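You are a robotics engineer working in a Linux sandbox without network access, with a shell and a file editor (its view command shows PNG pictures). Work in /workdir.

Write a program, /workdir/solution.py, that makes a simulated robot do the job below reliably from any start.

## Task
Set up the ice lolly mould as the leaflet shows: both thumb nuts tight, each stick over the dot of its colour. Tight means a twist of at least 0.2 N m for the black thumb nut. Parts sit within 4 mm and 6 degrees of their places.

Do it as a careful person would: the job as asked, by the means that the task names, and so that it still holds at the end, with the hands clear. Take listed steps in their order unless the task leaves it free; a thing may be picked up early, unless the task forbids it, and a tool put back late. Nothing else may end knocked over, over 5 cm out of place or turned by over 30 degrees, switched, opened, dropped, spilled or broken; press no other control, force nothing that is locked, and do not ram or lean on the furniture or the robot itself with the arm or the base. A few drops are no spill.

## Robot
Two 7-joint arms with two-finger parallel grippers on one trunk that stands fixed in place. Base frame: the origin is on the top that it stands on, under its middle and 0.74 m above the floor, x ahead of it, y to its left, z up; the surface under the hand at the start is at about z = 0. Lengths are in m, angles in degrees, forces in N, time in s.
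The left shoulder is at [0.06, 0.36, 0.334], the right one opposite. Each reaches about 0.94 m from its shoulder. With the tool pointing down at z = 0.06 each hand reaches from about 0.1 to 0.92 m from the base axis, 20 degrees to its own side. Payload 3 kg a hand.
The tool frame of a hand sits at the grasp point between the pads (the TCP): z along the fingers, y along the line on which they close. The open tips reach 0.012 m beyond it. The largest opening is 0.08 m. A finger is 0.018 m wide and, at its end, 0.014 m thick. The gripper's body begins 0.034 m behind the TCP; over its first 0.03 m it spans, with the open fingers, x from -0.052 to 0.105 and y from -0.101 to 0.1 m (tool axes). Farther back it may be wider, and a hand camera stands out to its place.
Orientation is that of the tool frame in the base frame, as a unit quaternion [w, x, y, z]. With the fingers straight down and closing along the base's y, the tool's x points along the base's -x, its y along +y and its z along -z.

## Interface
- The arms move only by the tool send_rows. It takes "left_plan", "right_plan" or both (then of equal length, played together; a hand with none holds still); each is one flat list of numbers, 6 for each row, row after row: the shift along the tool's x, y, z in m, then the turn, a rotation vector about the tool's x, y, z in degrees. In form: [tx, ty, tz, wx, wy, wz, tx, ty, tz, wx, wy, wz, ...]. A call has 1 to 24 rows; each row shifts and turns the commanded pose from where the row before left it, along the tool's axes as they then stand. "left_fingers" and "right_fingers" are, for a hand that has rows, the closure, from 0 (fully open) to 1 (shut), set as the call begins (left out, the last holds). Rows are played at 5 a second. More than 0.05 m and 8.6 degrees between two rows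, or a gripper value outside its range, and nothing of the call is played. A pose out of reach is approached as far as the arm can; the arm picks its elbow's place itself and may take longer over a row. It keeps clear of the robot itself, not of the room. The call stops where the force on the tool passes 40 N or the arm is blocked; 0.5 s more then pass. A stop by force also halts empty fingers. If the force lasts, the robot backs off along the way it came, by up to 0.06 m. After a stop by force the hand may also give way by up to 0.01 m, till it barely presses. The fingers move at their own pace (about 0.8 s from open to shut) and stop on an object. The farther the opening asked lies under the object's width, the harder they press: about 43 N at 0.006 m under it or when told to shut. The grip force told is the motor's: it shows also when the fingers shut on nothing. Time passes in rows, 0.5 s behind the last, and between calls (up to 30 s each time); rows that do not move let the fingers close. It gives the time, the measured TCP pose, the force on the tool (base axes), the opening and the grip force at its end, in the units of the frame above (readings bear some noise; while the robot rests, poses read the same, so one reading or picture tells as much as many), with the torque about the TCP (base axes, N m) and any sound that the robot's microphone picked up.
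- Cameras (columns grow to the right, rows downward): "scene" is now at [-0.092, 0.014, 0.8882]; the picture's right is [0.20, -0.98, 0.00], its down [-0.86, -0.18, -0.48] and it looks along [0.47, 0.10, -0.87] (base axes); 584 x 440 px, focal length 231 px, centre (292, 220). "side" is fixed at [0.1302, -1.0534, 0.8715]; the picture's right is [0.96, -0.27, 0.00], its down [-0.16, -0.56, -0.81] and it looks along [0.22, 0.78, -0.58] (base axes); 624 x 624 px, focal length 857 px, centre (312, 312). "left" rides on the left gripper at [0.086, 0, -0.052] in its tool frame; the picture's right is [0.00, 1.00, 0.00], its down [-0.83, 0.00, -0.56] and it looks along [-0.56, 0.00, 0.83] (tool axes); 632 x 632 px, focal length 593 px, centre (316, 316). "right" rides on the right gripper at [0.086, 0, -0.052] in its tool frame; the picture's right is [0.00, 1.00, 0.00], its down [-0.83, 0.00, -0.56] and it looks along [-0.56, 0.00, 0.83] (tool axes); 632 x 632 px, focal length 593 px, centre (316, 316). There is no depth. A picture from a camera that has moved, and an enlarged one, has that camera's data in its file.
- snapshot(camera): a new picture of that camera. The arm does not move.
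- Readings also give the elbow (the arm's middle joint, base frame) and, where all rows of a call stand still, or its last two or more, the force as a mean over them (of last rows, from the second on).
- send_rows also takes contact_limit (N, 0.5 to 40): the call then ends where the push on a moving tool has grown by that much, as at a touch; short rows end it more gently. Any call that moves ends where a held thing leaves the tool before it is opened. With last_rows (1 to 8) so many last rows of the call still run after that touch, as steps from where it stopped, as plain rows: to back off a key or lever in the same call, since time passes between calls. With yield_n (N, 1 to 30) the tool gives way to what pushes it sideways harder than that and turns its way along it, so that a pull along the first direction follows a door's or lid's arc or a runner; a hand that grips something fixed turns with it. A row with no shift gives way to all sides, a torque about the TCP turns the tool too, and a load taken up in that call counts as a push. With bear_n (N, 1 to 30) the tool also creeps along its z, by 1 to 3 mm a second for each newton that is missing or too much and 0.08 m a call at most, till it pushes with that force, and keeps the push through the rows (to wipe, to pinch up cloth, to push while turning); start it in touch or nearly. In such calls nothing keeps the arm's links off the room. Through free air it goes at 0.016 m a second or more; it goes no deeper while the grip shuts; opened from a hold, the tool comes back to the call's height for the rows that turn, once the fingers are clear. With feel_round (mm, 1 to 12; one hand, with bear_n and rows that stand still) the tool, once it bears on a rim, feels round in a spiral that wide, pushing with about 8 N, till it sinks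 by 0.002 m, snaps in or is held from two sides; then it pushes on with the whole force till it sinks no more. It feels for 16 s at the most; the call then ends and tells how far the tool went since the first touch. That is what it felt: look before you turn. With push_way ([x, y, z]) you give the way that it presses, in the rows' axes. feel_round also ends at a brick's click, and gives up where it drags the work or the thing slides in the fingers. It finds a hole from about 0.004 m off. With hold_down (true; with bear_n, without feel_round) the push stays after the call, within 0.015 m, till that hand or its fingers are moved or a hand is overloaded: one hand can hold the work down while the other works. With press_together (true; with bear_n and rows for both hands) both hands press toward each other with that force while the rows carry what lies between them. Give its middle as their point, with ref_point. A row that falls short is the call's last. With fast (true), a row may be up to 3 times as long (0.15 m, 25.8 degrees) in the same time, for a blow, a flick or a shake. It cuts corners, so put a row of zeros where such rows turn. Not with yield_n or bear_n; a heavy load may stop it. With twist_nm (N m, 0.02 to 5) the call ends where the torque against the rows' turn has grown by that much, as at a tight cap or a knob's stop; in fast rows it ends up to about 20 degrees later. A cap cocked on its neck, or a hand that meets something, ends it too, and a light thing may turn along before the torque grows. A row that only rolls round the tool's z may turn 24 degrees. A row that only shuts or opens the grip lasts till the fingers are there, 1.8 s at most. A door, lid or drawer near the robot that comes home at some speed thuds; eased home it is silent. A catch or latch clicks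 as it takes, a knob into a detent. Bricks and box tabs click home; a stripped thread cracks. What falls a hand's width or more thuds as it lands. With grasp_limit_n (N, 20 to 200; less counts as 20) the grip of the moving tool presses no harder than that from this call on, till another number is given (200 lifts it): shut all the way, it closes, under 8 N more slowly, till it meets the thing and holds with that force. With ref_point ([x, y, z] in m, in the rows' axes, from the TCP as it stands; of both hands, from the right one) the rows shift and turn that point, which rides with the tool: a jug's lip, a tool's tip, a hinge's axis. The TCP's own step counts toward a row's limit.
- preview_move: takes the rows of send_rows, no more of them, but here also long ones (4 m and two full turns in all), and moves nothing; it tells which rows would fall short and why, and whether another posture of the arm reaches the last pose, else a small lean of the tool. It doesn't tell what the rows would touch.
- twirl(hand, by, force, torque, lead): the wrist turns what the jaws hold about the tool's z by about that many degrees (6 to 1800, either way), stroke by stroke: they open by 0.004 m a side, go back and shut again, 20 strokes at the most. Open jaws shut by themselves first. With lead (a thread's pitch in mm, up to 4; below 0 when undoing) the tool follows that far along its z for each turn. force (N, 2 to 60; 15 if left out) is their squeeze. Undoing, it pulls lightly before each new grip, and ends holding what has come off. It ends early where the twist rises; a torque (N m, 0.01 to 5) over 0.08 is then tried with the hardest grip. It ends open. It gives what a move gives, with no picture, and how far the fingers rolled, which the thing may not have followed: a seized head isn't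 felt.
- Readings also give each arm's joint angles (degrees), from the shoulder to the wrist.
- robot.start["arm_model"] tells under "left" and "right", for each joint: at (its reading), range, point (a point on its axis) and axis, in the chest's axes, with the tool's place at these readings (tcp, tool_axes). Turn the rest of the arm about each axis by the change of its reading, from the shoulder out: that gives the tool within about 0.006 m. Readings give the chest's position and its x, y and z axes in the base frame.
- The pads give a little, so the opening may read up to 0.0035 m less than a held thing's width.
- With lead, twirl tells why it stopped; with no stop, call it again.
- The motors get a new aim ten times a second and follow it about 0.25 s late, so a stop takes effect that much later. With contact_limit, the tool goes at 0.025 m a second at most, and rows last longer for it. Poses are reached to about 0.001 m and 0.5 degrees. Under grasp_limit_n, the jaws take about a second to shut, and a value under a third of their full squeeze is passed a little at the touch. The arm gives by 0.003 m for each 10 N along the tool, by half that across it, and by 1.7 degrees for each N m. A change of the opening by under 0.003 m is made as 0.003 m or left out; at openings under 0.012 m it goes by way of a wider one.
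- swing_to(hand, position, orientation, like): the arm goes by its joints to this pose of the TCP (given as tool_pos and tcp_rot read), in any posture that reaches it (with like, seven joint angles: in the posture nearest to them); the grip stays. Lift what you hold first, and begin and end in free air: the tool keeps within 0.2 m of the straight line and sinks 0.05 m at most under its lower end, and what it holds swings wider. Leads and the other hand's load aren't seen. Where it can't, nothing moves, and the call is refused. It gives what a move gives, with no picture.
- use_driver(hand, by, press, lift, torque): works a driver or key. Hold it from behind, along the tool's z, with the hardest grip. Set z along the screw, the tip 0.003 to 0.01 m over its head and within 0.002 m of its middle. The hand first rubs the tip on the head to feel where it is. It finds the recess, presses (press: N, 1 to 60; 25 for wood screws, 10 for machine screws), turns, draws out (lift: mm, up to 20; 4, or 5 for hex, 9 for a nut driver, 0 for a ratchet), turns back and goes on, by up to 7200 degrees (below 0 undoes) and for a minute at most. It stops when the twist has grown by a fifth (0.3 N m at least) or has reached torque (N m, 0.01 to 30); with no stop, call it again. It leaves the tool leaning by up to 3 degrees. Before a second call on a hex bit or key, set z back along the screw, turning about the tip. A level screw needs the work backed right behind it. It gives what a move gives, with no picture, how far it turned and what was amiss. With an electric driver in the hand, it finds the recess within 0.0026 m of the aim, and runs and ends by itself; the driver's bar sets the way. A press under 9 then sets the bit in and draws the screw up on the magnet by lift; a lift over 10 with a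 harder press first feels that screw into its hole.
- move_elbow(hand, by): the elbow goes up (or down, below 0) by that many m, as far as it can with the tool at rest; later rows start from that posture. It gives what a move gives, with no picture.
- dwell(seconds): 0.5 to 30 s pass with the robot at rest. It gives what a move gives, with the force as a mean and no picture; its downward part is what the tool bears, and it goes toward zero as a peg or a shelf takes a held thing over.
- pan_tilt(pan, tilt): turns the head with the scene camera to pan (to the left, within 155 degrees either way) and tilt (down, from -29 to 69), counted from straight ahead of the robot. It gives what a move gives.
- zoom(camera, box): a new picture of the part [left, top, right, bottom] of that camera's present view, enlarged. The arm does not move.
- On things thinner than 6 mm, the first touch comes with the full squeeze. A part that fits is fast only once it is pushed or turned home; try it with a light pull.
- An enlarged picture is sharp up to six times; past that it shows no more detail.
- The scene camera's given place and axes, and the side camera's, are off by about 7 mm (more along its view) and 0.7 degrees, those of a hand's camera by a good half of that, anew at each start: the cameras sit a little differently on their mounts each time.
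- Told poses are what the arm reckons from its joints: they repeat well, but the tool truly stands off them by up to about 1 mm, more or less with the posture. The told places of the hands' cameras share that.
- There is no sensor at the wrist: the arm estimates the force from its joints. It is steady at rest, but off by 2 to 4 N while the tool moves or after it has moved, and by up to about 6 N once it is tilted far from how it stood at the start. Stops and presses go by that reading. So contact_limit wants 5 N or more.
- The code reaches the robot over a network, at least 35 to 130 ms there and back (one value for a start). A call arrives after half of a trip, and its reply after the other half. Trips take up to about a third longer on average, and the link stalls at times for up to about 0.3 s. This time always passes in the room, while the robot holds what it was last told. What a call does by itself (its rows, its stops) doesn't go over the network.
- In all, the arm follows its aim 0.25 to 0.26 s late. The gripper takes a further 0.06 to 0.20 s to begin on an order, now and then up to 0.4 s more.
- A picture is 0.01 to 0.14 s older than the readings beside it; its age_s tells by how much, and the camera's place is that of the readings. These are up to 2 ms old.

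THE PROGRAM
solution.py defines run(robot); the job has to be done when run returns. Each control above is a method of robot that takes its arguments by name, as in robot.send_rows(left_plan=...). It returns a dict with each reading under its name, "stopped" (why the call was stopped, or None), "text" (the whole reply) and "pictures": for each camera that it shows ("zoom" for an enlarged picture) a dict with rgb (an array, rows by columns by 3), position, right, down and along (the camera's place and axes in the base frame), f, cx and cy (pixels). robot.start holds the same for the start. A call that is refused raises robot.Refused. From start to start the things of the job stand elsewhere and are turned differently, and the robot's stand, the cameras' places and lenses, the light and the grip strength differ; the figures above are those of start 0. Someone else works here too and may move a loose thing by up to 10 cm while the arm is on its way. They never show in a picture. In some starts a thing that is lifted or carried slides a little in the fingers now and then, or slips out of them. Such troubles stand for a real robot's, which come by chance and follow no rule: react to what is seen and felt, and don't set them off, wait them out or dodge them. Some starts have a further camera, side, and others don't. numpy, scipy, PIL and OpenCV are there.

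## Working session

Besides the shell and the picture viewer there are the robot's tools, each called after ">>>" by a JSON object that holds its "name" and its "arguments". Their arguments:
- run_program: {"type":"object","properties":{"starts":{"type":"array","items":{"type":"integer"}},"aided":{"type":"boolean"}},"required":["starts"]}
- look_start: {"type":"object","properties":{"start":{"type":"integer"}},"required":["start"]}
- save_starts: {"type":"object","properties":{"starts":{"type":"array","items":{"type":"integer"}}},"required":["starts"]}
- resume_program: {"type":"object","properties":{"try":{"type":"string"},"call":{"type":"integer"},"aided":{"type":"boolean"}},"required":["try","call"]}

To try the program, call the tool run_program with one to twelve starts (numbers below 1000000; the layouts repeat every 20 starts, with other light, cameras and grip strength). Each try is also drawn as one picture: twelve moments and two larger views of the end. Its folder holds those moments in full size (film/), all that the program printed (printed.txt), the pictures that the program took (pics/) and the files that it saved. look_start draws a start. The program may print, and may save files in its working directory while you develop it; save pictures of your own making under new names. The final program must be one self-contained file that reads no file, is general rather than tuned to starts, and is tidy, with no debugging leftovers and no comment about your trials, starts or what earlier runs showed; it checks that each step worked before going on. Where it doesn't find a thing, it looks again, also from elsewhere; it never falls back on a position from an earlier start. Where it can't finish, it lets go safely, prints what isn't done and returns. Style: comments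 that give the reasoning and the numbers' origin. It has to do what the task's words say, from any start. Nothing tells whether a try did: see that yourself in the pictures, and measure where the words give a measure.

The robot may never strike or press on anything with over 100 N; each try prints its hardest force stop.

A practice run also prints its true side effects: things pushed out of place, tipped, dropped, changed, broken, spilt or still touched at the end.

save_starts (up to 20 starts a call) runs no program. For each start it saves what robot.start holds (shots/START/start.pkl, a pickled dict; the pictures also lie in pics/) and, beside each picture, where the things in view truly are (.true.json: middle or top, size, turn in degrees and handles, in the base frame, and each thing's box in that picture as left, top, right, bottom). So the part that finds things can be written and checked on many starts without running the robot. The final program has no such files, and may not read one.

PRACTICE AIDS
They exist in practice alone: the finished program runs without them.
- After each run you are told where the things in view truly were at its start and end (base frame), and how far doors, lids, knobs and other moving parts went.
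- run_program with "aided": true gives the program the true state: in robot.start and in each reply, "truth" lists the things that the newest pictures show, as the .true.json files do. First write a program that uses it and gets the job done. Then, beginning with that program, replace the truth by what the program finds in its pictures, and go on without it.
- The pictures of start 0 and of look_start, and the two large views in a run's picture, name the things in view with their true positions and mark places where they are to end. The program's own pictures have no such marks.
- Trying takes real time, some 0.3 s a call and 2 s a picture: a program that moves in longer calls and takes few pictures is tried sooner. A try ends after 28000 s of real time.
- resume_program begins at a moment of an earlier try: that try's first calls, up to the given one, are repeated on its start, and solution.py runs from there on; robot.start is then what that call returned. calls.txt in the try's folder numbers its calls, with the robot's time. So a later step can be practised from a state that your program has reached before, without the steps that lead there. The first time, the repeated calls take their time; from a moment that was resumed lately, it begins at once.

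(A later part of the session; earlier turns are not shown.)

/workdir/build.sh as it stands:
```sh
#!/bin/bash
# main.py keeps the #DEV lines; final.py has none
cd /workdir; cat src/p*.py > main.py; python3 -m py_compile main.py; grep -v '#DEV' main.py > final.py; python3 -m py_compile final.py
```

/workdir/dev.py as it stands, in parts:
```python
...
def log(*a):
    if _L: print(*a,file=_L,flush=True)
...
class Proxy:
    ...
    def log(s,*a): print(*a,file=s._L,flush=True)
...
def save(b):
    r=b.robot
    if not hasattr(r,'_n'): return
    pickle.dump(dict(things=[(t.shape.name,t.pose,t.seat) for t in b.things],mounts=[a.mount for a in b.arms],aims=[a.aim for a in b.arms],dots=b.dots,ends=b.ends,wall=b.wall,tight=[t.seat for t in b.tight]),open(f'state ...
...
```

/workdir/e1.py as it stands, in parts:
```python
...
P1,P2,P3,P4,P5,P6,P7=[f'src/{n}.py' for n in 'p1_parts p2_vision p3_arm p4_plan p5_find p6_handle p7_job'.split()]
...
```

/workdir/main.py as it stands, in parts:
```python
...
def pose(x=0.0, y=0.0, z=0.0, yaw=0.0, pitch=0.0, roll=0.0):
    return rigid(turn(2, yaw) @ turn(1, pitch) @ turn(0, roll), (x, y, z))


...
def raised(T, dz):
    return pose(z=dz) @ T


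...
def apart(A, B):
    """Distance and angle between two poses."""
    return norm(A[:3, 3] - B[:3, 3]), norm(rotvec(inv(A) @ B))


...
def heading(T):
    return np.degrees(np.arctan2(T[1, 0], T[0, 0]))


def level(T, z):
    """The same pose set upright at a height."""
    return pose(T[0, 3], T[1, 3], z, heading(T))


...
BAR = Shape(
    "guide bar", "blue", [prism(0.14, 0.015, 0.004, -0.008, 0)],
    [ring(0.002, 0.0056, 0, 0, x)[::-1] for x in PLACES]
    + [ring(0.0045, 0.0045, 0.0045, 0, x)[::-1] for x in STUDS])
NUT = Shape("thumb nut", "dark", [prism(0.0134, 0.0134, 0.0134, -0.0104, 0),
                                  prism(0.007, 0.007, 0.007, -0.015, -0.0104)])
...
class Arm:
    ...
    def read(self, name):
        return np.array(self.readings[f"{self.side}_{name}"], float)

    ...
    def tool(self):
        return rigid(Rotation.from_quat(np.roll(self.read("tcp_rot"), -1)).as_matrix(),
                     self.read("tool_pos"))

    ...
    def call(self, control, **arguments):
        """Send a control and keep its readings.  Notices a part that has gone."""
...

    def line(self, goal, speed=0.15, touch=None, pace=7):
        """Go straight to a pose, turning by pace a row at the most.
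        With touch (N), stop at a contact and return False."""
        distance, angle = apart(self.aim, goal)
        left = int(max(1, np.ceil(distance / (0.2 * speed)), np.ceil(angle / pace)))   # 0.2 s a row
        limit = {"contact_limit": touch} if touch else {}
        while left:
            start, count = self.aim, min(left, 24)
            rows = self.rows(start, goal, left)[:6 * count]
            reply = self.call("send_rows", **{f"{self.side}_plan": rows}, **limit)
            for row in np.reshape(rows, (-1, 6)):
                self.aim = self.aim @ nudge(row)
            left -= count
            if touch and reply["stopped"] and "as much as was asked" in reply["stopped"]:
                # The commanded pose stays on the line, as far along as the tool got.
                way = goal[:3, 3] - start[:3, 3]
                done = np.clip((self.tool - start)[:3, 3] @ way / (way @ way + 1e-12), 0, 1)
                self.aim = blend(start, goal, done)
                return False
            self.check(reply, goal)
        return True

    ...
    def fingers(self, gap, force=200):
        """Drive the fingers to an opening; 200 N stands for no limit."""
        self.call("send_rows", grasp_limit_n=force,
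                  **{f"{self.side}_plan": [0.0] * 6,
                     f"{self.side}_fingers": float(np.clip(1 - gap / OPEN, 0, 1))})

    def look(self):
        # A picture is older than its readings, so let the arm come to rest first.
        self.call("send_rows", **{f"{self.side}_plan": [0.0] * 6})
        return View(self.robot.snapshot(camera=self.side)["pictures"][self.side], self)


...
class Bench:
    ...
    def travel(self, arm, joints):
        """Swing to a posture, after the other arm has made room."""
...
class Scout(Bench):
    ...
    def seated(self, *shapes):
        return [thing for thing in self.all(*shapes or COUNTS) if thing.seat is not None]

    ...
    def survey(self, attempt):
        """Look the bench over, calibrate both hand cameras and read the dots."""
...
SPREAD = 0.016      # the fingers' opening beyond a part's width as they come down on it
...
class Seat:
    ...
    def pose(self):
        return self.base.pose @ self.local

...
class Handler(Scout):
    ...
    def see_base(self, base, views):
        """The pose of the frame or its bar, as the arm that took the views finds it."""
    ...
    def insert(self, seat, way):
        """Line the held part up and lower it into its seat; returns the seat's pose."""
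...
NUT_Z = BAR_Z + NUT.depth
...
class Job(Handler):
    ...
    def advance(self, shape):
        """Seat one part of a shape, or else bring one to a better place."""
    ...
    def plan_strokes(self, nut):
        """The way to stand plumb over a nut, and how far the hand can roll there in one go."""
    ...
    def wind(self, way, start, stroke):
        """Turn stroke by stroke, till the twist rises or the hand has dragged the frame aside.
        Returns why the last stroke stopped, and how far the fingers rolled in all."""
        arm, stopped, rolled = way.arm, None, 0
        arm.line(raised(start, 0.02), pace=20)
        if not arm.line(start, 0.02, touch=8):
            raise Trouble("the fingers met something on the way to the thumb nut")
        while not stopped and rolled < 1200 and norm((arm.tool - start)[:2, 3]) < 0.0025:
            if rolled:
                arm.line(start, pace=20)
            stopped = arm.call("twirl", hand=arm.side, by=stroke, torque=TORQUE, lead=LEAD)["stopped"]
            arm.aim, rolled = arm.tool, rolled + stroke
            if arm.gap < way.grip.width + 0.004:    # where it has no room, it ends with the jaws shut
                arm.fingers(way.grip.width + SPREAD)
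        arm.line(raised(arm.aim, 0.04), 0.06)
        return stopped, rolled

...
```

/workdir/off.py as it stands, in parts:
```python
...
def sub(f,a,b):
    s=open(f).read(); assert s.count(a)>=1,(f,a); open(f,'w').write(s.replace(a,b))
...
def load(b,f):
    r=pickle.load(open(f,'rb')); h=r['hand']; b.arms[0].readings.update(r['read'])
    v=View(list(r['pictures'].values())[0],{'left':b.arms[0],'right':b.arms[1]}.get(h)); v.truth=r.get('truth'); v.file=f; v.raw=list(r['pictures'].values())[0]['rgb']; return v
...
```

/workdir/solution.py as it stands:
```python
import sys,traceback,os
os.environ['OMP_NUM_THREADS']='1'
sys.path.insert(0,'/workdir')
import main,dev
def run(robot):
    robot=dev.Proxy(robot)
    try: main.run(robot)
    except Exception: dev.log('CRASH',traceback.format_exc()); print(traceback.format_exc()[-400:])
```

```bash
cd /workdir && grep -e TIGHTEN -e wound -e '^PLAN' -e '^DET' -e '^sits' -e '^entry' runs/024_start58/log.txt | cut -c1-150; W=200 ./ln 024_start58 245 264
```

```text
PLAN cup left 0.0 0.2 0 0 3 (0.0 0.0 -11.0 y0.0 t0.0) (430.3 -145.4 82.1 y112.4 t0.0)
entry (0, 0) 8.2
sits cup (-0.2 -0.3 0.4 y-0.2 t0.7) 0.8 1.0
PLAN cup left 0.2 0.0 0 0 5 (0.0 0.0 -11.0 y0.0 t0.0) (425.4 407.5 82.0 y2.3 t0.0)
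entry (0, 0) 7.5
sits cup (0.4 0.0 0.4 y-0.0 t0.5) 0.7 1.0
PLAN cup left 0.3 0.0 0 0 4 (0.0 0.0 -11.0 y180.0 t0.0) (203.8 24.3 81.8 y1.7 t0.0)
entry (0, 0) 8.0
sits cup (-0.8 0.3 0.7 y-0.2 t1.0) 1.2 1.0
PLAN cup left 0.7 0.7 -10 0 2 (0.0 0.0 -11.0 y0.0 t0.0) (411.3 -6.3 82.0 y137.1 t0.0)
entry (0, 0) 7.0
sits cup (0.6 -0.3 0.4 y-0.1 t0.3) 0.9 1.0
PLAN cup left 1.4 1.6 -20 0 1 (0.0 0.0 -11.0 y0.0 t0.0) (328.3 -28.5 81.9 y102.3 t0.0)
entry (0, 0) 7.7
sits cup (-0.1 0.4 1.1 y-0.1 t1.0) 1.3 1.0
DETOUR cup right 4.6 2.2 -25 True (0.0 0.0 -11.0 y90.0 t0.0) (113.2 238.2 81.8 y7.1 t0.0) (330.0 -10.0 82.0 y120.0 t0.0)
PLAN cup left 2.0 3.0 30 0 0 (0.0 0.0 -11.0 y180.0 t0.0) (330.0 -10.0 82.0 y120.0 t0.0)
entry (0, 0) 7.9
sits cup (0.4 -0.0 0.6 y0.4 t0.1) 0.9 1.0
PLAN guide bar right 6.3 4.3 30 0 0 (0.0 0.0 -6.8 y180.0 t0.0) (337.1 -486.1 37.6 y1.1 t0.0)
PLAN guide bar left 0.0 0.1 0 0 0 (0.0 0.0 -6.8 y0.0 t0.0) (356.5 -18.6 8.0 y166.3 t0.0)
entry (0, 0) 7.7
sits guide bar (-0.1 0.2 0.6 y0.0 t0.1) 0.8 0.99
PLAN thumb nut left 2.4 1.3 20 0 1 (0.0 0.0 -13.0 y60.0 t0.0) (250.1 -397.9 34.9 y-29.2 t0.0)
entry (0, 0) 4.1
sits thumb nut (-0.2 0.4 0.6 y-1.7 t0.7) 1.0 0.98
TIGHTEN left 3.4 150 [ 66.  11.  -1. 130.   0.  39.  -6.]
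wound 1200 None
TIGHTEN left 3.4 150 [ 66.  11.  -1. 130.   0.  39.  -6.]
wound 1050 the twist at the wrist rose to the torque asked for
TIGHTEN left 3.4 150 [ 68.  11.  -3. 130.   1.  39. -52.]
wound 150 None
TIGHTEN left 3.4 150 [ 68.  11.  -3. 130.   1.  39. -52.]
wound 300 the twist at the wrist rose to the torque asked for
TIGHTEN left 3.4 150 [ 62.  11.   3. 131.  -1.  39.  70.]
wound 450 the twist at the wrist rose to the torque asked for
TIGHTEN left 3.4 150 [ 62.  11.   3. 131.  -1.  39.  70.]
wound 150 the twist at the wrist rose to the torque asked for
TIGHTEN left 3.4 150 [ 62.  11.   3. 131.  -1.  39.  70.]
wound 1050 the twist at the wrist rose to the torque asked for
wound 150 the twist at the wrist rose to the torque asked for
sits thumb nut (0.1 0.1 0.4 y-0.1 t2.1) 1.0 0.95
PLAN thumb nut left 1.0 4.3 0 0 0 (0.0 0.0 -13.0 y45.0 t0.0) (248.4 -317.6 35.0 y-179.4 t0.0)
entry (0, 0) 3.7
sits thumb nut (-0.5 -1.1 -0.9 y0.9 t4.2) 2.3 0.88
TIGHTEN left 25.7 30 [ 11.  50.  85. 132. -61.  61.  32.]
wound 1200 None
TIGHTEN left 25.7 30 [ 11.  50.  84. 132. -61.  61.  32.]
wound 990 the twist at the wrist rose to the torque asked for
TIGHTEN left 25.8 30 [ 11.  50.  84. 132. -61.  61.  32.]
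wound 1200 None
TIGHTEN left 25.7 30 [ 11.  50.  84. 132. -61.  61.  32.]
wound 570 the twist at the wrist rose to the torque asked for
TIGHTEN left 25.6 30 [ 11.  50.  85. 132. -61.  61.  32.]
wound 240 the twist at the wrist rose to the torque asked for
wound 1200 None
TIGHTEN left 25.6 30 [ 11.  51.  85. 132. -61.  62.  32.]
wound 450 the twist at the wrist rose to the torque asked for
wound 60 the twist at the wrist rose to the torque asked for
wound 60 the twist at the wrist rose to the torque asked for
wound 90 the twist at the wrist rose to the torque asked for
wound 30 the twist at the wrist rose to the torque asked for
sits thumb nut (0.3 0.2 0.6 y2.4 t2.5) 1.6 0.96
PLAN pink stick left 2.2 0.9 10 0 3 (0.0 0.0 -20.0 y-90.0 t0.0) (354.7 -366.1 106.9 y-89.0 t2.9)
entry (0, 0) 7.0
sits pink stick (0.2 -0.0 0.1 y0.9 t0.5) 0.5 1.0
PLAN pink stick left 4.4 4.0 40 0 0 (0.0 0.0 -26.0 y180.0 t0.0) (434.8 -364.3 106.9 y-87.6 t2.7)
entry (0, 0) 5.6
entry (1.3, 0.7) 6.8
entry (-1.3, -0.7) 6.5
entry (2.6, -0.7) 0.3
entry (-2.6, 0.7) 8.0
sits pink stick (-0.1 0.1 -0.5 y-1.0 t0.5) 0.8 1.0
PLAN yellow stick left 0.5 0.1 0 0 5 (0.0 0.0 -20.0 y90.0 t0.0) (353.9 -305.9 106.9 y-88.4 t2.6)
entry (0, 0) 7.3
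sits yellow stick (0.3 0.6 0.0 y0.5 t0.3) 0.7 1.0
PLAN yellow stick left 1.0 1.7 0 0 1 (0.0 0.0 -20.0 y90.0 t0.0) (433.3 -303.3 106.9 y-89.9 t1.4)
entry (0, 0) 7.6
sits yellow stick (0.4 0.5 0.7 y-0.4 t0.4) 1.0 1.0
PLAN green stick right 1.5 2.4 20 0 4 (0.0 0.0 -20.0 y90.0 t0.0) (436.0 -424.2 106.9 y-87.2 t2.5)
entry (0, 0) 8.3
sits green stick (0.1 -0.4 -0.6 y-0.2 t0.2) 0.8 1.0
PLAN green stick right 1.7 3.3 25 0 2 (0.0 0.0 -20.0 y90.0 t0.0) (355.9 -425.9 106.9 y-88.8 t2.5)
entry (0, 0) 8.6
sits green stick (0.7 0.3 0.2 y-0.2 t0.4) 1.0 1.0
sits thumb nut (0.2 -0.1 0.1 y-0.3 t1.1) 0.5 0.99
sits thumb nut (-0.2 0.0 0.1 y0.3 t1.5) 0.6 0.97
sits pink stick (0.1 0.3 0.2 y0.5 t0.0) 0.4 0.98
sits pink stick (-0.7 0.8 0.5 y-1.1 t0.6) 1.6 0.98
sits yellow stick (0.1 0.1 0.1 y0.1 t0.4) 0.4 0.98
sits yellow stick (0.3 0.3 0.2 y-0.8 t0.4) 0.7 1.0
sits green stick (-0.4 0.9 -0.2 y-1.4 t0.9) 1.7 0.91
sits green stick (-0.3 -0.5 0.1 y0.5 t0.3) 0.7 0.98
#245 389.8 swing_to r  p[0.4814 -0.6394 0.3012] F[-3.9 -2.2 -2.4] g0.0458/0.0 q[5 -13 -45 140 40 42 35]
#246 391.8 swing_to r  p[0.4003 -0.5151 0.1659] F[-2.8 -1.9 -0.1] g0.0458/0.1 q[-17 -12 1 163 96 9 69]
#247 392.6 rows r  p[0.4006 -0.5151 0.1661] F[-3.0 -1.8 0.0] g0.0458/0.0 q[-17 -11 1 163 96 9 69]
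see guide bar (337.1 -486.1 37.6 y1.1 t0.0) (336.5 -486.6 37.7 y1.1 t0.0) 0.99 True
#249 394.3 rows r  p[0.3364 -0.4872 0.0812] F[-1.6 -0.5 0.4] g0.0458/0.1 q[-23 0 2 165 138 17 20]
#250 395.1 rows r  p[0.3363 -0.487 0.081] F[-1.7 -0.2 0.2] g0.0458/0.0 q[-23 0 2 165 138 17 20]
see guide bar (336.5 -486.6 37.7 y1.1 t0.0) (337.0 -486.8 38.1 y1.2 t0.0) 1.0 True
 both (336.9 -486.8 38.1 y1.2 t0.0)
#252 397.5 rows r {'contact_limit': 8} p[0.3369 -0.4868 0.0457] F[-2.0 0.5 1.5] g0.0458/0.0 q[-24 9 0 162 145 22 10]
#253 398.7 rows r {'lim': 200 'fingers': 1.0} p[0.3369 -0.4869 0.0457] F[-2.0 0.4 1.5] g0.0294/31.8 q[-24 9 0 162 145 22 10]
#254 399.9 rows r  p[0.3362 -0.4867 0.0761] F[-1.7 -1.2 -1.8] g0.0294/32.2 q[-23 1 1 165 140 18 19]
#255 401.2 rows r  p[0.4007 -0.5149 0.1659] F[-2.7 0.3 -2.3] g0.0294/32.1 q[-16 -11 1 163 96 8 69]
#256 404.0 swing_to r  p[0.1773 -0.1329 0.1671] F[0.9 -2.1 0.5] g0.0294/32.4 q[13 -26 40 166 41 67 16]
#258 405.1 rows r  p[0.1742 -0.0731 0.1668] F[-1.1 -3.5 0.1] g0.0294/31.8 q[13 -18 45 159 41 62 23]
#259 405.9 rows r  p[0.1742 -0.0733 0.1668] F[-1.1 -3.3 0.2] g0.0294/32.3 q[13 -18 45 159 41 62 23]
held guide bar [ 0.1 -0.1 -0.1] [0.2 0.1 0.2] 1.0
base frame (160.2 -134.3 0.0 y3.4 t0.0) (160.2 -134.3 0.0 y3.4 t0.0) 0.0
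TROUBLE the frame is not where it was
#261 409.8 swing_to r  p[0.1517 -0.17 0.3928] F[-0.9 -1.2 -0.5] g0.0/23.2 q[107 -68 -27 153 -20 101 30] !! the right upper arm leant on something up to 7 N stopped (right hand): the held thing left th
TROUBLE the guide bar slipped out of the fingers
#262 410.8 rows r {'lim': 200 'fingers': 0.887} p[0.1517 -0.17 0.3928] F[-0.9 -1.1 -0.5] g0.0099/0.1 q[107 -68 -27 153 -20 101 30]
#263 412.9 swing_to r  p[0.4232 -0.3422 0.3343] F[-2.2 -2.3 0.9] g0.0099/0.2 q[67 -40 -60 135 -16 88 13]
#264 414.7 swing_to r  p[0.236 -0.8441 0.3177] F[-0.9 -0.9 -0.9] g0.0099/0.1 q[30 -15 -94 116 -15 75 0]
```

```bash
cd /workdir; W=330 ./ln 024_start58 400 600 | grep -e twirl -e wound -e '^base frame' | sed "s/{'by'.*1.25}//; s/fingers rolled/rolled/" | cut -c1-220; python3 - <<'E'
import pickle,glob
last=None
for f in sorted(glob.glob('runs/024_start58/snap*_twirl.pkl')):
    r=pickle.load(open(f,'rb'))
    print(f[-14:-10],[({k:v for k,v in t.items() if k in('centre','turn','yaw','turned','turn_deg')}) for t in r['truth'] if 'nut' in t['name'] or 'frame' in t['name']])
print(r['truth'][0])
E
```

```text
base frame (159.9 -134.0 0.0 y3.4 t0.0) (160.2 -134.6 -0.2 y3.8 t0.0) 0.93
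#407 702.6 twirl l  p[0.2853 -0.1258 0.114] F[1.7 0.8 0.3] g0.0413/0.0 q[27 23 36 129 -25 34 -139] !! rolled: 150.0 strokes: 2
#409 713.4 twirl l  p[0.2852 -0.1261 0.1132] F[0.3 -1.3 0.2] g0.0413/0.1 q[19 27 45 129 -33 36 -134] !! rolled: 150.0 strokes: 2
#411 724.0 twirl l  p[0.2854 -0.1247 0.1143] F[2.0 -0.6 1.0] g0.0387/0.1 q[14 29 49 128 -36 38 -131] !! rolled: 150.0 strokes: 2
#413 734.2 twirl l  p[0.285 -0.1243 0.1138] F[2.3 0.2 0.9] g0.0413/0.1 q[12 30 51 128 -39 38 -130] !! rolled: 150.0 strokes: 2
#415 744.8 twirl l  p[0.2851 -0.1245 0.1143] F[1.9 -0.5 0.3] g0.0413/0.1 q[12 30 52 128 -38 39 -130] !! rolled: 150.0 strokes: 2
#417 755.4 twirl l  p[0.2856 -0.1244 0.1138] F[1.6 0.9 0.5] g0.0387/0.0 q[12 30 52 128 -39 38 -129] !! rolled: 150.0 strokes: 2
#419 779.9 twirl l  p[0.2854 -0.1246 0.1135] F[2.7 0.9 0.6] g0.0413/0.1 q[20 26 43 129 -32 36 -86] !! rolled: 85.0 strokes: 4 stopped: the twist at the wrist rose to the torque asked for
wound 1050 the twist at the wrist rose to the torque asked for
base frame (159.7 -132.8 0.0 y3.8 t0.0) (159.6 -133.1 0.2 y4.0 t0.1) 1.0
base frame (159.3 -133.0 0.0 y3.7 t0.0) (159.2 -133.9 -0.6 y4.1 t0.0) 1.0
#454 852.6 twirl l  p[0.2855 -0.1212 0.1149] F[2.3 0.5 -0.2] g0.04/0.1 q[14 28 49 129 -36 37 -182] !! rolled: 150.0 strokes: 3
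wound 150 None
base frame (160.0 -132.6 0.0 y4.0 t0.0) (160.2 -133.0 -0.1 y4.3 t0.0) 1.0
base frame (159.2 -132.5 0.0 y3.8 t0.0) (159.0 -133.4 -0.5 y4.2 t0.0) 1.0
#489 929.4 twirl l  p[0.2858 -0.1227 0.114] F[1.4 -1.3 -0.5] g0.04/0.1 q[14 28 49 129 -36 37 -179] !! rolled: 150.0 strokes: 3
#491 943.9 twirl l  p[0.2848 -0.124 0.1147] F[1.9 1.2 0.5] g0.04/0.0 q[38 20 26 130 -16 32 -51] !! rolled: 11.0 strokes: 2 stopped: the twist at the wrist rose to the torque asked for
wound 300 the twist at the wrist rose to the torque asked for
base frame (159.0 -132.3 0.0 y4.0 t0.0) (159.0 -133.0 -0.4 y4.3 t0.0) 1.0
base frame (159.6 -132.4 0.0 y4.1 t0.0) (159.9 -133.0 -0.2 y4.3 t0.1) 1.0
#526 1012.9 twirl l  p[0.2842 -0.1241 0.1148] F[1.6 0.0 1.2] g0.0394/0.1 q[28 23 36 130 -24 34 -64] !! rolled: 150.0 strokes: 2
#528 1026.0 twirl l  p[0.2844 -0.1232 0.1142] F[3.2 -0.6 1.5] g0.0394/0.0 q[25 24 38 130 -26 34 -62] !! rolled: 150.0 strokes: 2
#530 1042.3 twirl l  p[0.2853 -0.1225 0.1137] F[1.8 -1.6 0.1] g0.04/0.0 q[44 20 20 131 -12 32 36] !! rolled: 37.0 strokes: 2 stopped: the twist at the wrist rose to the torque asked for
wound 450 the twist at the wrist rose to the torque asked for
base frame (159.9 -132.4 0.0 y4.1 t0.0) (160.1 -132.7 0.3 y4.4 t0.0) 0.92
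base frame (159.9 -132.2 0.0 y4.2 t0.0) (160.2 -132.9 -0.0 y4.4 t0.1) 0.99
#565 1116.8 twirl l  p[0.2862 -0.1232 0.1141] F[1.4 1.6 0.8] g0.0394/0.1 q[44 20 20 131 -12 31 -12] !! rolled: 63.0 strokes: 3 stopped: the twist at the wrist rose to the torque asked for
wound 150 the twist at the wrist rose to the torque asked for
base frame (159.8 -132.4 0.0 y3.9 t0.0) (160.3 -132.8 -0.1 y4.1 t0.1) 0.99
base frame (160.2 -132.4 0.0 y4.1 t0.0) (160.4 -133.0 -0.3 y4.3 t0.1) 1.0
#600 1195.7 twirl l  p[0.285 -0.1231 0.114] F[1.3 0.5 -0.1] g0.0397/0.0 q[23 24 41 130 -29 35 -87] !! rolled: 150.0 strokes: 4
0356 [{'centre': [0.16, -0.134, 0.056], 'yaw': 3.0}, {'centre': [0.249, -0.319, 0.028], 'yaw': -89.0}, {'centre': [0.286, -0.126, 0.114], 'yaw': -173.0}]
0376 [{'centre': [0.16, -0.134, 0.056], 'yaw': 4.0}, {'centre': [0.249, -0.319, 0.028], 'yaw': -89.0}, {'centre': [0.286, -0.126, 0.11], 'yaw': 71.0}]
0404 [{'centre': [0.16, -0.134, 0.056], 'yaw': 4.0}, {'centre': [0.249, -0.319, 0.028], 'yaw': -89.0}, {'centre': [0.286, -0.126, 0.11], 'yaw': 71.0}]
0422 [{'centre': [0.16, -0.133, 0.056], 'yaw': 4.0}, {'centre': [0.249, -0.319, 0.028], 'yaw': -89.0}, {'centre': [0.286, -0.124, 0.107], 'yaw': 171.0}]
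0451 [{'centre': [0.16, -0.133, 0.056], 'yaw': 4.0}, {'centre': [0.249, -0.319, 0.028], 'yaw': -89.0}, {'centre': [0.286, -0.124, 0.107], 'yaw': 171.0}]
0457 [{'centre': [0.16, -0.133, 0.056], 'yaw': 4.0}, {'centre': [0.249, -0.319, 0.028], 'yaw': -89.0}, {'centre': [0.285, -0.124, 0.107], 'yaw': 170.0}]
0486 [{'centre': [0.16, -0.133, 0.056], 'yaw': 4.0}, {'centre': [0.249, -0.319, 0.028], 'yaw': -89.0}, {'centre': [0.285, -0.124, 0.107], 'yaw': 170.0}]
0494 [{'centre': [0.16, -0.132, 0.056], 'yaw': 4.0}, {'centre': [0.249, -0.319, 0.028], 'yaw': -89.0}, {'centre': [0.285, -0.123, 0.107], 'yaw': 169.0}]
0523 [{'centre': [0.16, -0.132, 0.056], 'yaw': 4.0}, {'centre': [0.249, -0.319, 0.028], 'yaw': -89.0}, {'centre': [0.285, -0.123, 0.107], 'yaw': 169.0}]
0533 [{'centre': [0.16, -0.132, 0.056], 'yaw': 4.0}, {'centre': [0.249, -0.319, 0.028], 'yaw': -89.0}, {'centre': [0.286, -0.123, 0.107], 'yaw': 168.0}]
0562 [{'centre': [0.16, -0.132, 0.056], 'yaw': 4.0}, {'centre': [0.249, -0.319, 0.028], 'yaw': -89.0}, {'centre': [0.286, -0.123, 0.107], 'yaw': 168.0}]
0568 [{'centre': [0.16, -0.132, 0.056], 'yaw': 4.0}, {'centre': [0.249, -0.319, 0.028], 'yaw': -89.0}, {'centre': [0.286, -0.123, 0.107], 'yaw': 167.0}]
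0597 [{'centre': [0.16, -0.132, 0.056], 'yaw': 4.0}, {'centre': [0.249, -0.319, 0.028], 'yaw': -89.0}, {'centre': [0.286, -0.123, 0.107], 'yaw': 167.0}]
0615 [{'centre': [0.161, -0.132, 0.056], 'yaw': 4.0}, {'centre': [0.249, -0.319, 0.028], 'yaw': -89.0}, {'centre': [0.286, -0.123, 0.107], 'yaw': 163.0}]
0621 [{'centre': [0.161, -0.132, 0.056], 'yaw': 4.0}, {'centre': [0.249, -0.319, 0.028], 'yaw': -89.0}, {'centre': [0.286, -0.123, 0.107], 'yaw': 162.0}]
0657 [{'centre': [0.161, -0.132, 0.056], 'yaw': 4.0}, {'centre': [0.035, -0.141, 0.114], 'yaw': -51.0}, {'centre': [0.286, -0.123, 0.107], 'yaw': 162.0}]
0741 [{'centre': [0.161, -0.132, 0.056], 'yaw': 4.0}, {'centre': [0.035, -0.142, 0.11], 'yaw': -168.0}, {'centre': [0.287, -0.123, 0.107], 'yaw': 163.0}]
0774 [{'centre': [0.161, -0.132, 0.056], 'yaw': 4.0}, {'centre': [0.035, -0.142, 0.11], 'yaw': -168.0}, {'centre': [0.287, -0.123, 0.107], 'yaw': 163.0}]
0844 [{'centre': [0.161, -0.132, 0.056], 'yaw': 4.0}, {'centre': [0.035, -0.142, 0.107], 'yaw': -64.0}, {'centre': [0.287, -0.123, 0.107], 'yaw': 163.0}]
0878 [{'centre': [0.161, -0.132, 0.056], 'yaw': 4.0}, {'centre': [0.035, -0.142, 0.107], 'yaw': -64.0}, {'centre': [0.287, -0.123, 0.107], 'yaw': 163.0}]
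0962 [{'centre': [0.161, -0.133, 0.056], 'yaw': 4.0}, {'centre': [0.035, -0.142, 0.107], 'yaw': -66.0}, {'centre': [0.287, -0.124, 0.107], 'yaw': 163.0}]
0996 [{'centre': [0.161, -0.133, 0.056], 'yaw': 4.0}, {'centre': [0.035, -0.142, 0.107], 'yaw': -66.0}, {'centre': [0.287, -0.124, 0.107], 'yaw': 163.0}]
1038 [{'centre': [0.161, -0.133, 0.056], 'yaw': 4.0}, {'centre': [0.035, -0.142, 0.107], 'yaw': -68.0}, {'centre': [0.287, -0.124, 0.107], 'yaw': 163.0}]
1072 [{'centre': [0.161, -0.133, 0.056], 'yaw': 4.0}, {'centre': [0.035, -0.142, 0.107], 'yaw': -68.0}, {'centre': [0.287, -0.124, 0.107], 'yaw': 163.0}]
1092 [{'centre': [0.161, -0.133, 0.056], 'yaw': 4.0}, {'centre': [0.035, -0.142, 0.107], 'yaw': -68.0}, {'centre': [0.287, -0.124, 0.107], 'yaw': 163.0}]
1176 [{'centre': [0.161, -0.133, 0.056], 'yaw': 4.0}, {'centre': [0.035, -0.142, 0.107], 'yaw': -73.0}, {'centre': [0.287, -0.124, 0.107], 'yaw': 164.0}]
1210 [{'centre': [0.161, -0.133, 0.056], 'yaw': 4.0}, {'centre': [0.035, -0.142, 0.107], 'yaw': -73.0}, {'centre': [0.287, -0.124, 0.107], 'yaw': 164.0}]
1244 [{'centre': [0.161, -0.133, 0.056], 'yaw': 4.0}, {'centre': [0.035, -0.141, 0.107], 'yaw': -77.0}, {'centre': [0.287, -0.124, 0.107], 'yaw': 164.0}]
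1252 [{'centre': [0.161, -0.133, 0.056], 'yaw': 4.0}, {'centre': [0.035, -0.141, 0.107], 'yaw': -77.0}, {'centre': [0.287, -0.124, 0.107], 'yaw': 164.0}]
1260 [{'centre': [0.161, -0.133, 0.056], 'yaw': 4.0}, {'centre': [0.035, -0.141, 0.107], 'yaw': -77.0}, {'centre': [0.287, -0.124, 0.107], 'yaw': 164.0}]
1270 [{'centre': [0.161, -0.133, 0.056], 'yaw': 4.0}, {'centre': [0.035, -0.141, 0.107], 'yaw': -78.0}, {'centre': [0.287, -0.124, 0.107], 'yaw': 164.0}]
1276 [{'centre': [0.161, -0.133, 0.056], 'yaw': 4.0}, {'centre': [0.035, -0.141, 0.107], 'yaw': -78.0}, {'centre': [0.287, -0.124, 0.107], 'yaw': 164.0}]
{'name': 'lolly mould frame', 'centre': [0.161, -0.133, 0.056], 'size': [0.28, 0.12, 0.111], 'yaw': 4.0, 'tilt': 0, 'foot_top_z': [0.0, 0.111]}
```

```bash
cd /workdir && cat > e2.py <<'E'
from e1 import *
sub(P3,'''    def line(self, goal, speed=0.15, touch=None, pace=7):
        """Go straight to a pose, turning by pace a row at the most.
        With touch (N), stop at a contact and return False."""
        distance, angle = apart(self.aim, goal)
        left = int(max(1, np.ceil(distance / (0.2 * speed)), np.ceil(angle / pace)))   # 0.2 s a row
''','''    def line(self, goal, speed=0.15, touch=None):
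        """Go straight to a pose.  With touch (N), stop at a contact and return False."""
        distance, angle = apart(self.aim, goal)
        # A row lasts 0.2 s and may turn by 8.6 degrees.
        left = int(max(1, np.ceil(distance / (0.2 * speed)), np.ceil(angle / 7.5)))
''')
sub(P7,', pace=20)',')')
E
python3 e2.py && ./build.sh && cat > sol_nut.py <<'E'
import sys,traceback,os
os.environ['OMP_NUM_THREADS']='1'
sys.path.insert(0,'/workdir')
import main,dev
from main import *
def run(robot):
    robot=dev.Proxy(robot)
    try:
        b=Job(robot); b.survey(0)
        while not b.seated(BAR): b.advance(BAR)
        while not b.seated(NUT): b.advance(NUT)
        nut=b.seated(NUT)[0]
        way,stroke=b.plan_strokes(nut); arm=way.arm
        arm.fingers(way.grip.width+SPREAD); b.travel(arm,way.joints)
        def tr(tag):
            robot.snapshot(camera=arm.side)
            dev.log('TT',tag,arm.read('ft_torque'),arm.read('force'),arm.read('finger_force'),round(heading(arm.tool),1),[(t['yaw'],t['centre']) for t in robot.truth if 'frame' in t['name'] or 'nut' in t['name'] and t['centre'][2]>.09])
        stopped=None
        while not stopped:
            b.see_base(b.frame,[arm.look()])
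            stopped,rolled=b.wind(way,level(nut.pose,NUT_Z+0.001)@way.grip.tool,stroke)
        dev.save(b)
        P=f'{arm.side}_plan'
        for sign in (1,1,-1):
            b.see_base(b.frame,[arm.look()])
            start=level(nut.pose,NUT_Z+0.001)@way.grip.tool@pose(yaw=60*(sign<0))
            arm.line(raised(start,.02)); arm.line(start,.02,touch=8); tr('open')
            arm.fingers(0); tr('shut')
            if sign>0:
                r=arm.call('send_rows',twist_nm=.32,**{P:[0,0,0,0,0,1.0]*24}); dev.log('TT',r['stopped']); tr('turned')
                arm.call('dwell',seconds=1); tr('dwell')
            else:
                for k in range(14):
                    arm.call('send_rows',**{P:[0,0,0,0,0,-1.0]*(1 if k<4 else 4)}); tr('back')
                for k in range(20):
                    arm.call('send_rows',**{P:[0,0,0,0,0,1.0]*3}); tr('on')
                    if abs(arm.read('ft_torque')[2])>.5: break
            arm.aim=arm.tool
            arm.fingers(way.grip.width+SPREAD); tr('open')
            arm.line(raised(arm.aim,.04),.06)
    except Exception: dev.log('CRASH',traceback.format_exc()); print(traceback.format_exc()[-400:])
E
cp sol_nut.py solution.py
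```

```text
(no output)
```

>>> {"name": "run_program", "arguments": {"starts": [58,45], "aided": true}}

```text
start 58: the program ran to its end; ended at 472 s after 257 calls; force stops 0; side effects: none; picture: runs/025_start58/film.png
truly, at the start (base frame, m): lolly mould frame middle [0.16, -0.134, 0.056], turned 3.0 degrees; lolly mould cup middle [0.411, -0.007, 0.041], turned -44.0 degrees; lolly stick middle [0.355, -0.364, 0.055], turned -89.0 degrees; lolly mould cup middle [0.204, 0.024, 0.041], turned 3.0 degrees; lolly stick middle [0.434, -0.302, 0.055], turned -89.0 degrees; lolly mould cup middle [0.113, 0.238, 0.041], turned 6.0 degrees; lolly stick middle [0.356, -0.424, 0.055], turned -89.0 degrees; lolly mould cup middle [0.426, 0.407, 0.041], turned -178.0 degrees; lolly stick middle [0.435, -0.362, 0.055], turned -89.0 degrees; lolly mould cup middle [0.328, -0.029, 0.041], turned -77.0 degrees; lolly stick middle [0.436, -0.422, 0.055], turned -89.0 degrees; lolly mould cup middle [0.43, -0.146, 0.041], turned 112.0 degrees; lolly stick middle [0.354, -0.304, 0.055], turned -89.0 degrees; stick guide bar middle [0.337, -0.487, 0.034], turned 1.0 degrees; black thumb nut middle [0.249, -0.319, 0.028], turned -89.0 degrees; black thumb nut middle [0.25, -0.399, 0.028], turned -89.0 degrees
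truly, at the end (base frame, m): lolly mould frame middle [0.16, -0.132, 0.056], turned 4.0 degrees; lolly mould cup middle [0.411, -0.007, 0.041], turned -44.0 degrees; lolly stick middle [0.355, -0.364, 0.055], turned -89.0 degrees; lolly mould cup middle [0.204, 0.024, 0.041], turned 3.0 degrees; lolly stick middle [0.434, -0.302, 0.055], turned -89.0 degrees; lolly mould cup middle [0.113, 0.238, 0.041], turned 6.0 degrees; lolly stick middle [0.356, -0.424, 0.055], turned -89.0 degrees; lolly mould cup middle [0.426, 0.407, 0.041], turned -178.0 degrees; lolly stick middle [0.435, -0.362, 0.055], turned -89.0 degrees; lolly mould cup middle [0.328, -0.029, 0.041], turned -77.0 degrees; lolly stick middle [0.436, -0.422, 0.055], turned -89.0 degrees; lolly mould cup middle [0.43, -0.146, 0.041], turned 112.0 degrees; lolly stick middle [0.354, -0.304, 0.055], turned -89.0 degrees; stick guide bar middle [0.16, -0.132, 0.095], turned -176.0 degrees; black thumb nut middle [0.249, -0.319, 0.028], turned -89.0 degrees; black thumb nut middle [0.286, -0.122, 0.107], turned 163.0 degrees

start 45: the program ran to its end; ended at 496 s after 266 calls; force stops 0; side effects: none; picture: runs/025_start45/film.png
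truly, at the start (base frame, m): lolly mould frame middle [0.201, 0.149, 0.056], turned -172.0 degrees; lolly mould cup middle [0.263, 0.37, 0.041], turned 160.0 degrees; lolly stick middle [0.312, -0.087, 0.055], turned -89.0 degrees; lolly mould cup middle [0.307, 0.528, 0.045], turned -90.0 degrees; lolly stick middle [0.391, -0.025, 0.055], turned -89.0 degrees; lolly mould cup middle [0.466, 0.212, 0.041], turned -124.0 degrees; lolly stick middle [0.314, -0.147, 0.055], turned -89.0 degrees; lolly stick middle [0.392, -0.085, 0.055], turned -89.0 degrees; lolly mould cup middle [0.356, 0.332, 0.041], turned -120.0 degrees; lolly stick middle [0.394, -0.145, 0.055], turned -89.0 degrees; lolly mould cup middle [0.321, 0.687, 0.041], turned -168.0 degrees; lolly stick middle [0.311, -0.027, 0.055], turned -89.0 degrees; stick guide bar middle [0.295, -0.21, 0.034], turned 1.0 degrees; black thumb nut middle [0.207, -0.042, 0.028], turned -89.0 degrees; black thumb nut middle [0.208, -0.122, 0.028], turned -89.0 degrees; lolly leaflet middle [0.629, 0.225, 0.133], turned -90.0 degrees
truly, at the end (base frame, m): lolly mould frame middle [0.199, 0.148, 0.056], turned -173.0 degrees; lolly mould cup middle [0.263, 0.37, 0.041], turned 160.0 degrees; lolly stick middle [0.312, -0.087, 0.055], turned -89.0 degrees; lolly mould cup middle [0.307, 0.528, 0.045], turned -90.0 degrees; lolly stick middle [0.391, -0.025, 0.055], turned -89.0 degrees; lolly mould cup middle [0.466, 0.212, 0.041], turned -124.0 degrees; lolly stick middle [0.314, -0.147, 0.055], turned -89.0 degrees; lolly stick middle [0.392, -0.085, 0.055], turned -89.0 degrees; lolly mould cup middle [0.356, 0.332, 0.041], turned -120.0 degrees; lolly stick middle [0.394, -0.145, 0.055], turned -89.0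 degrees; lolly mould cup middle [0.321, 0.687, 0.041], turned -168.0 degrees; lolly stick middle [0.311, -0.027, 0.055], turned -89.0 degrees; stick guide bar middle [0.199, 0.148, 0.095], turned 7.0 degrees; black thumb nut middle [0.207, -0.042, 0.028], turned -89.0 degrees; black thumb nut middle [0.324, 0.164, 0.107], turned 79.0 degrees; lolly leaflet middle [0.629, 0.225, 0.133], turned -90.0 degrees
```

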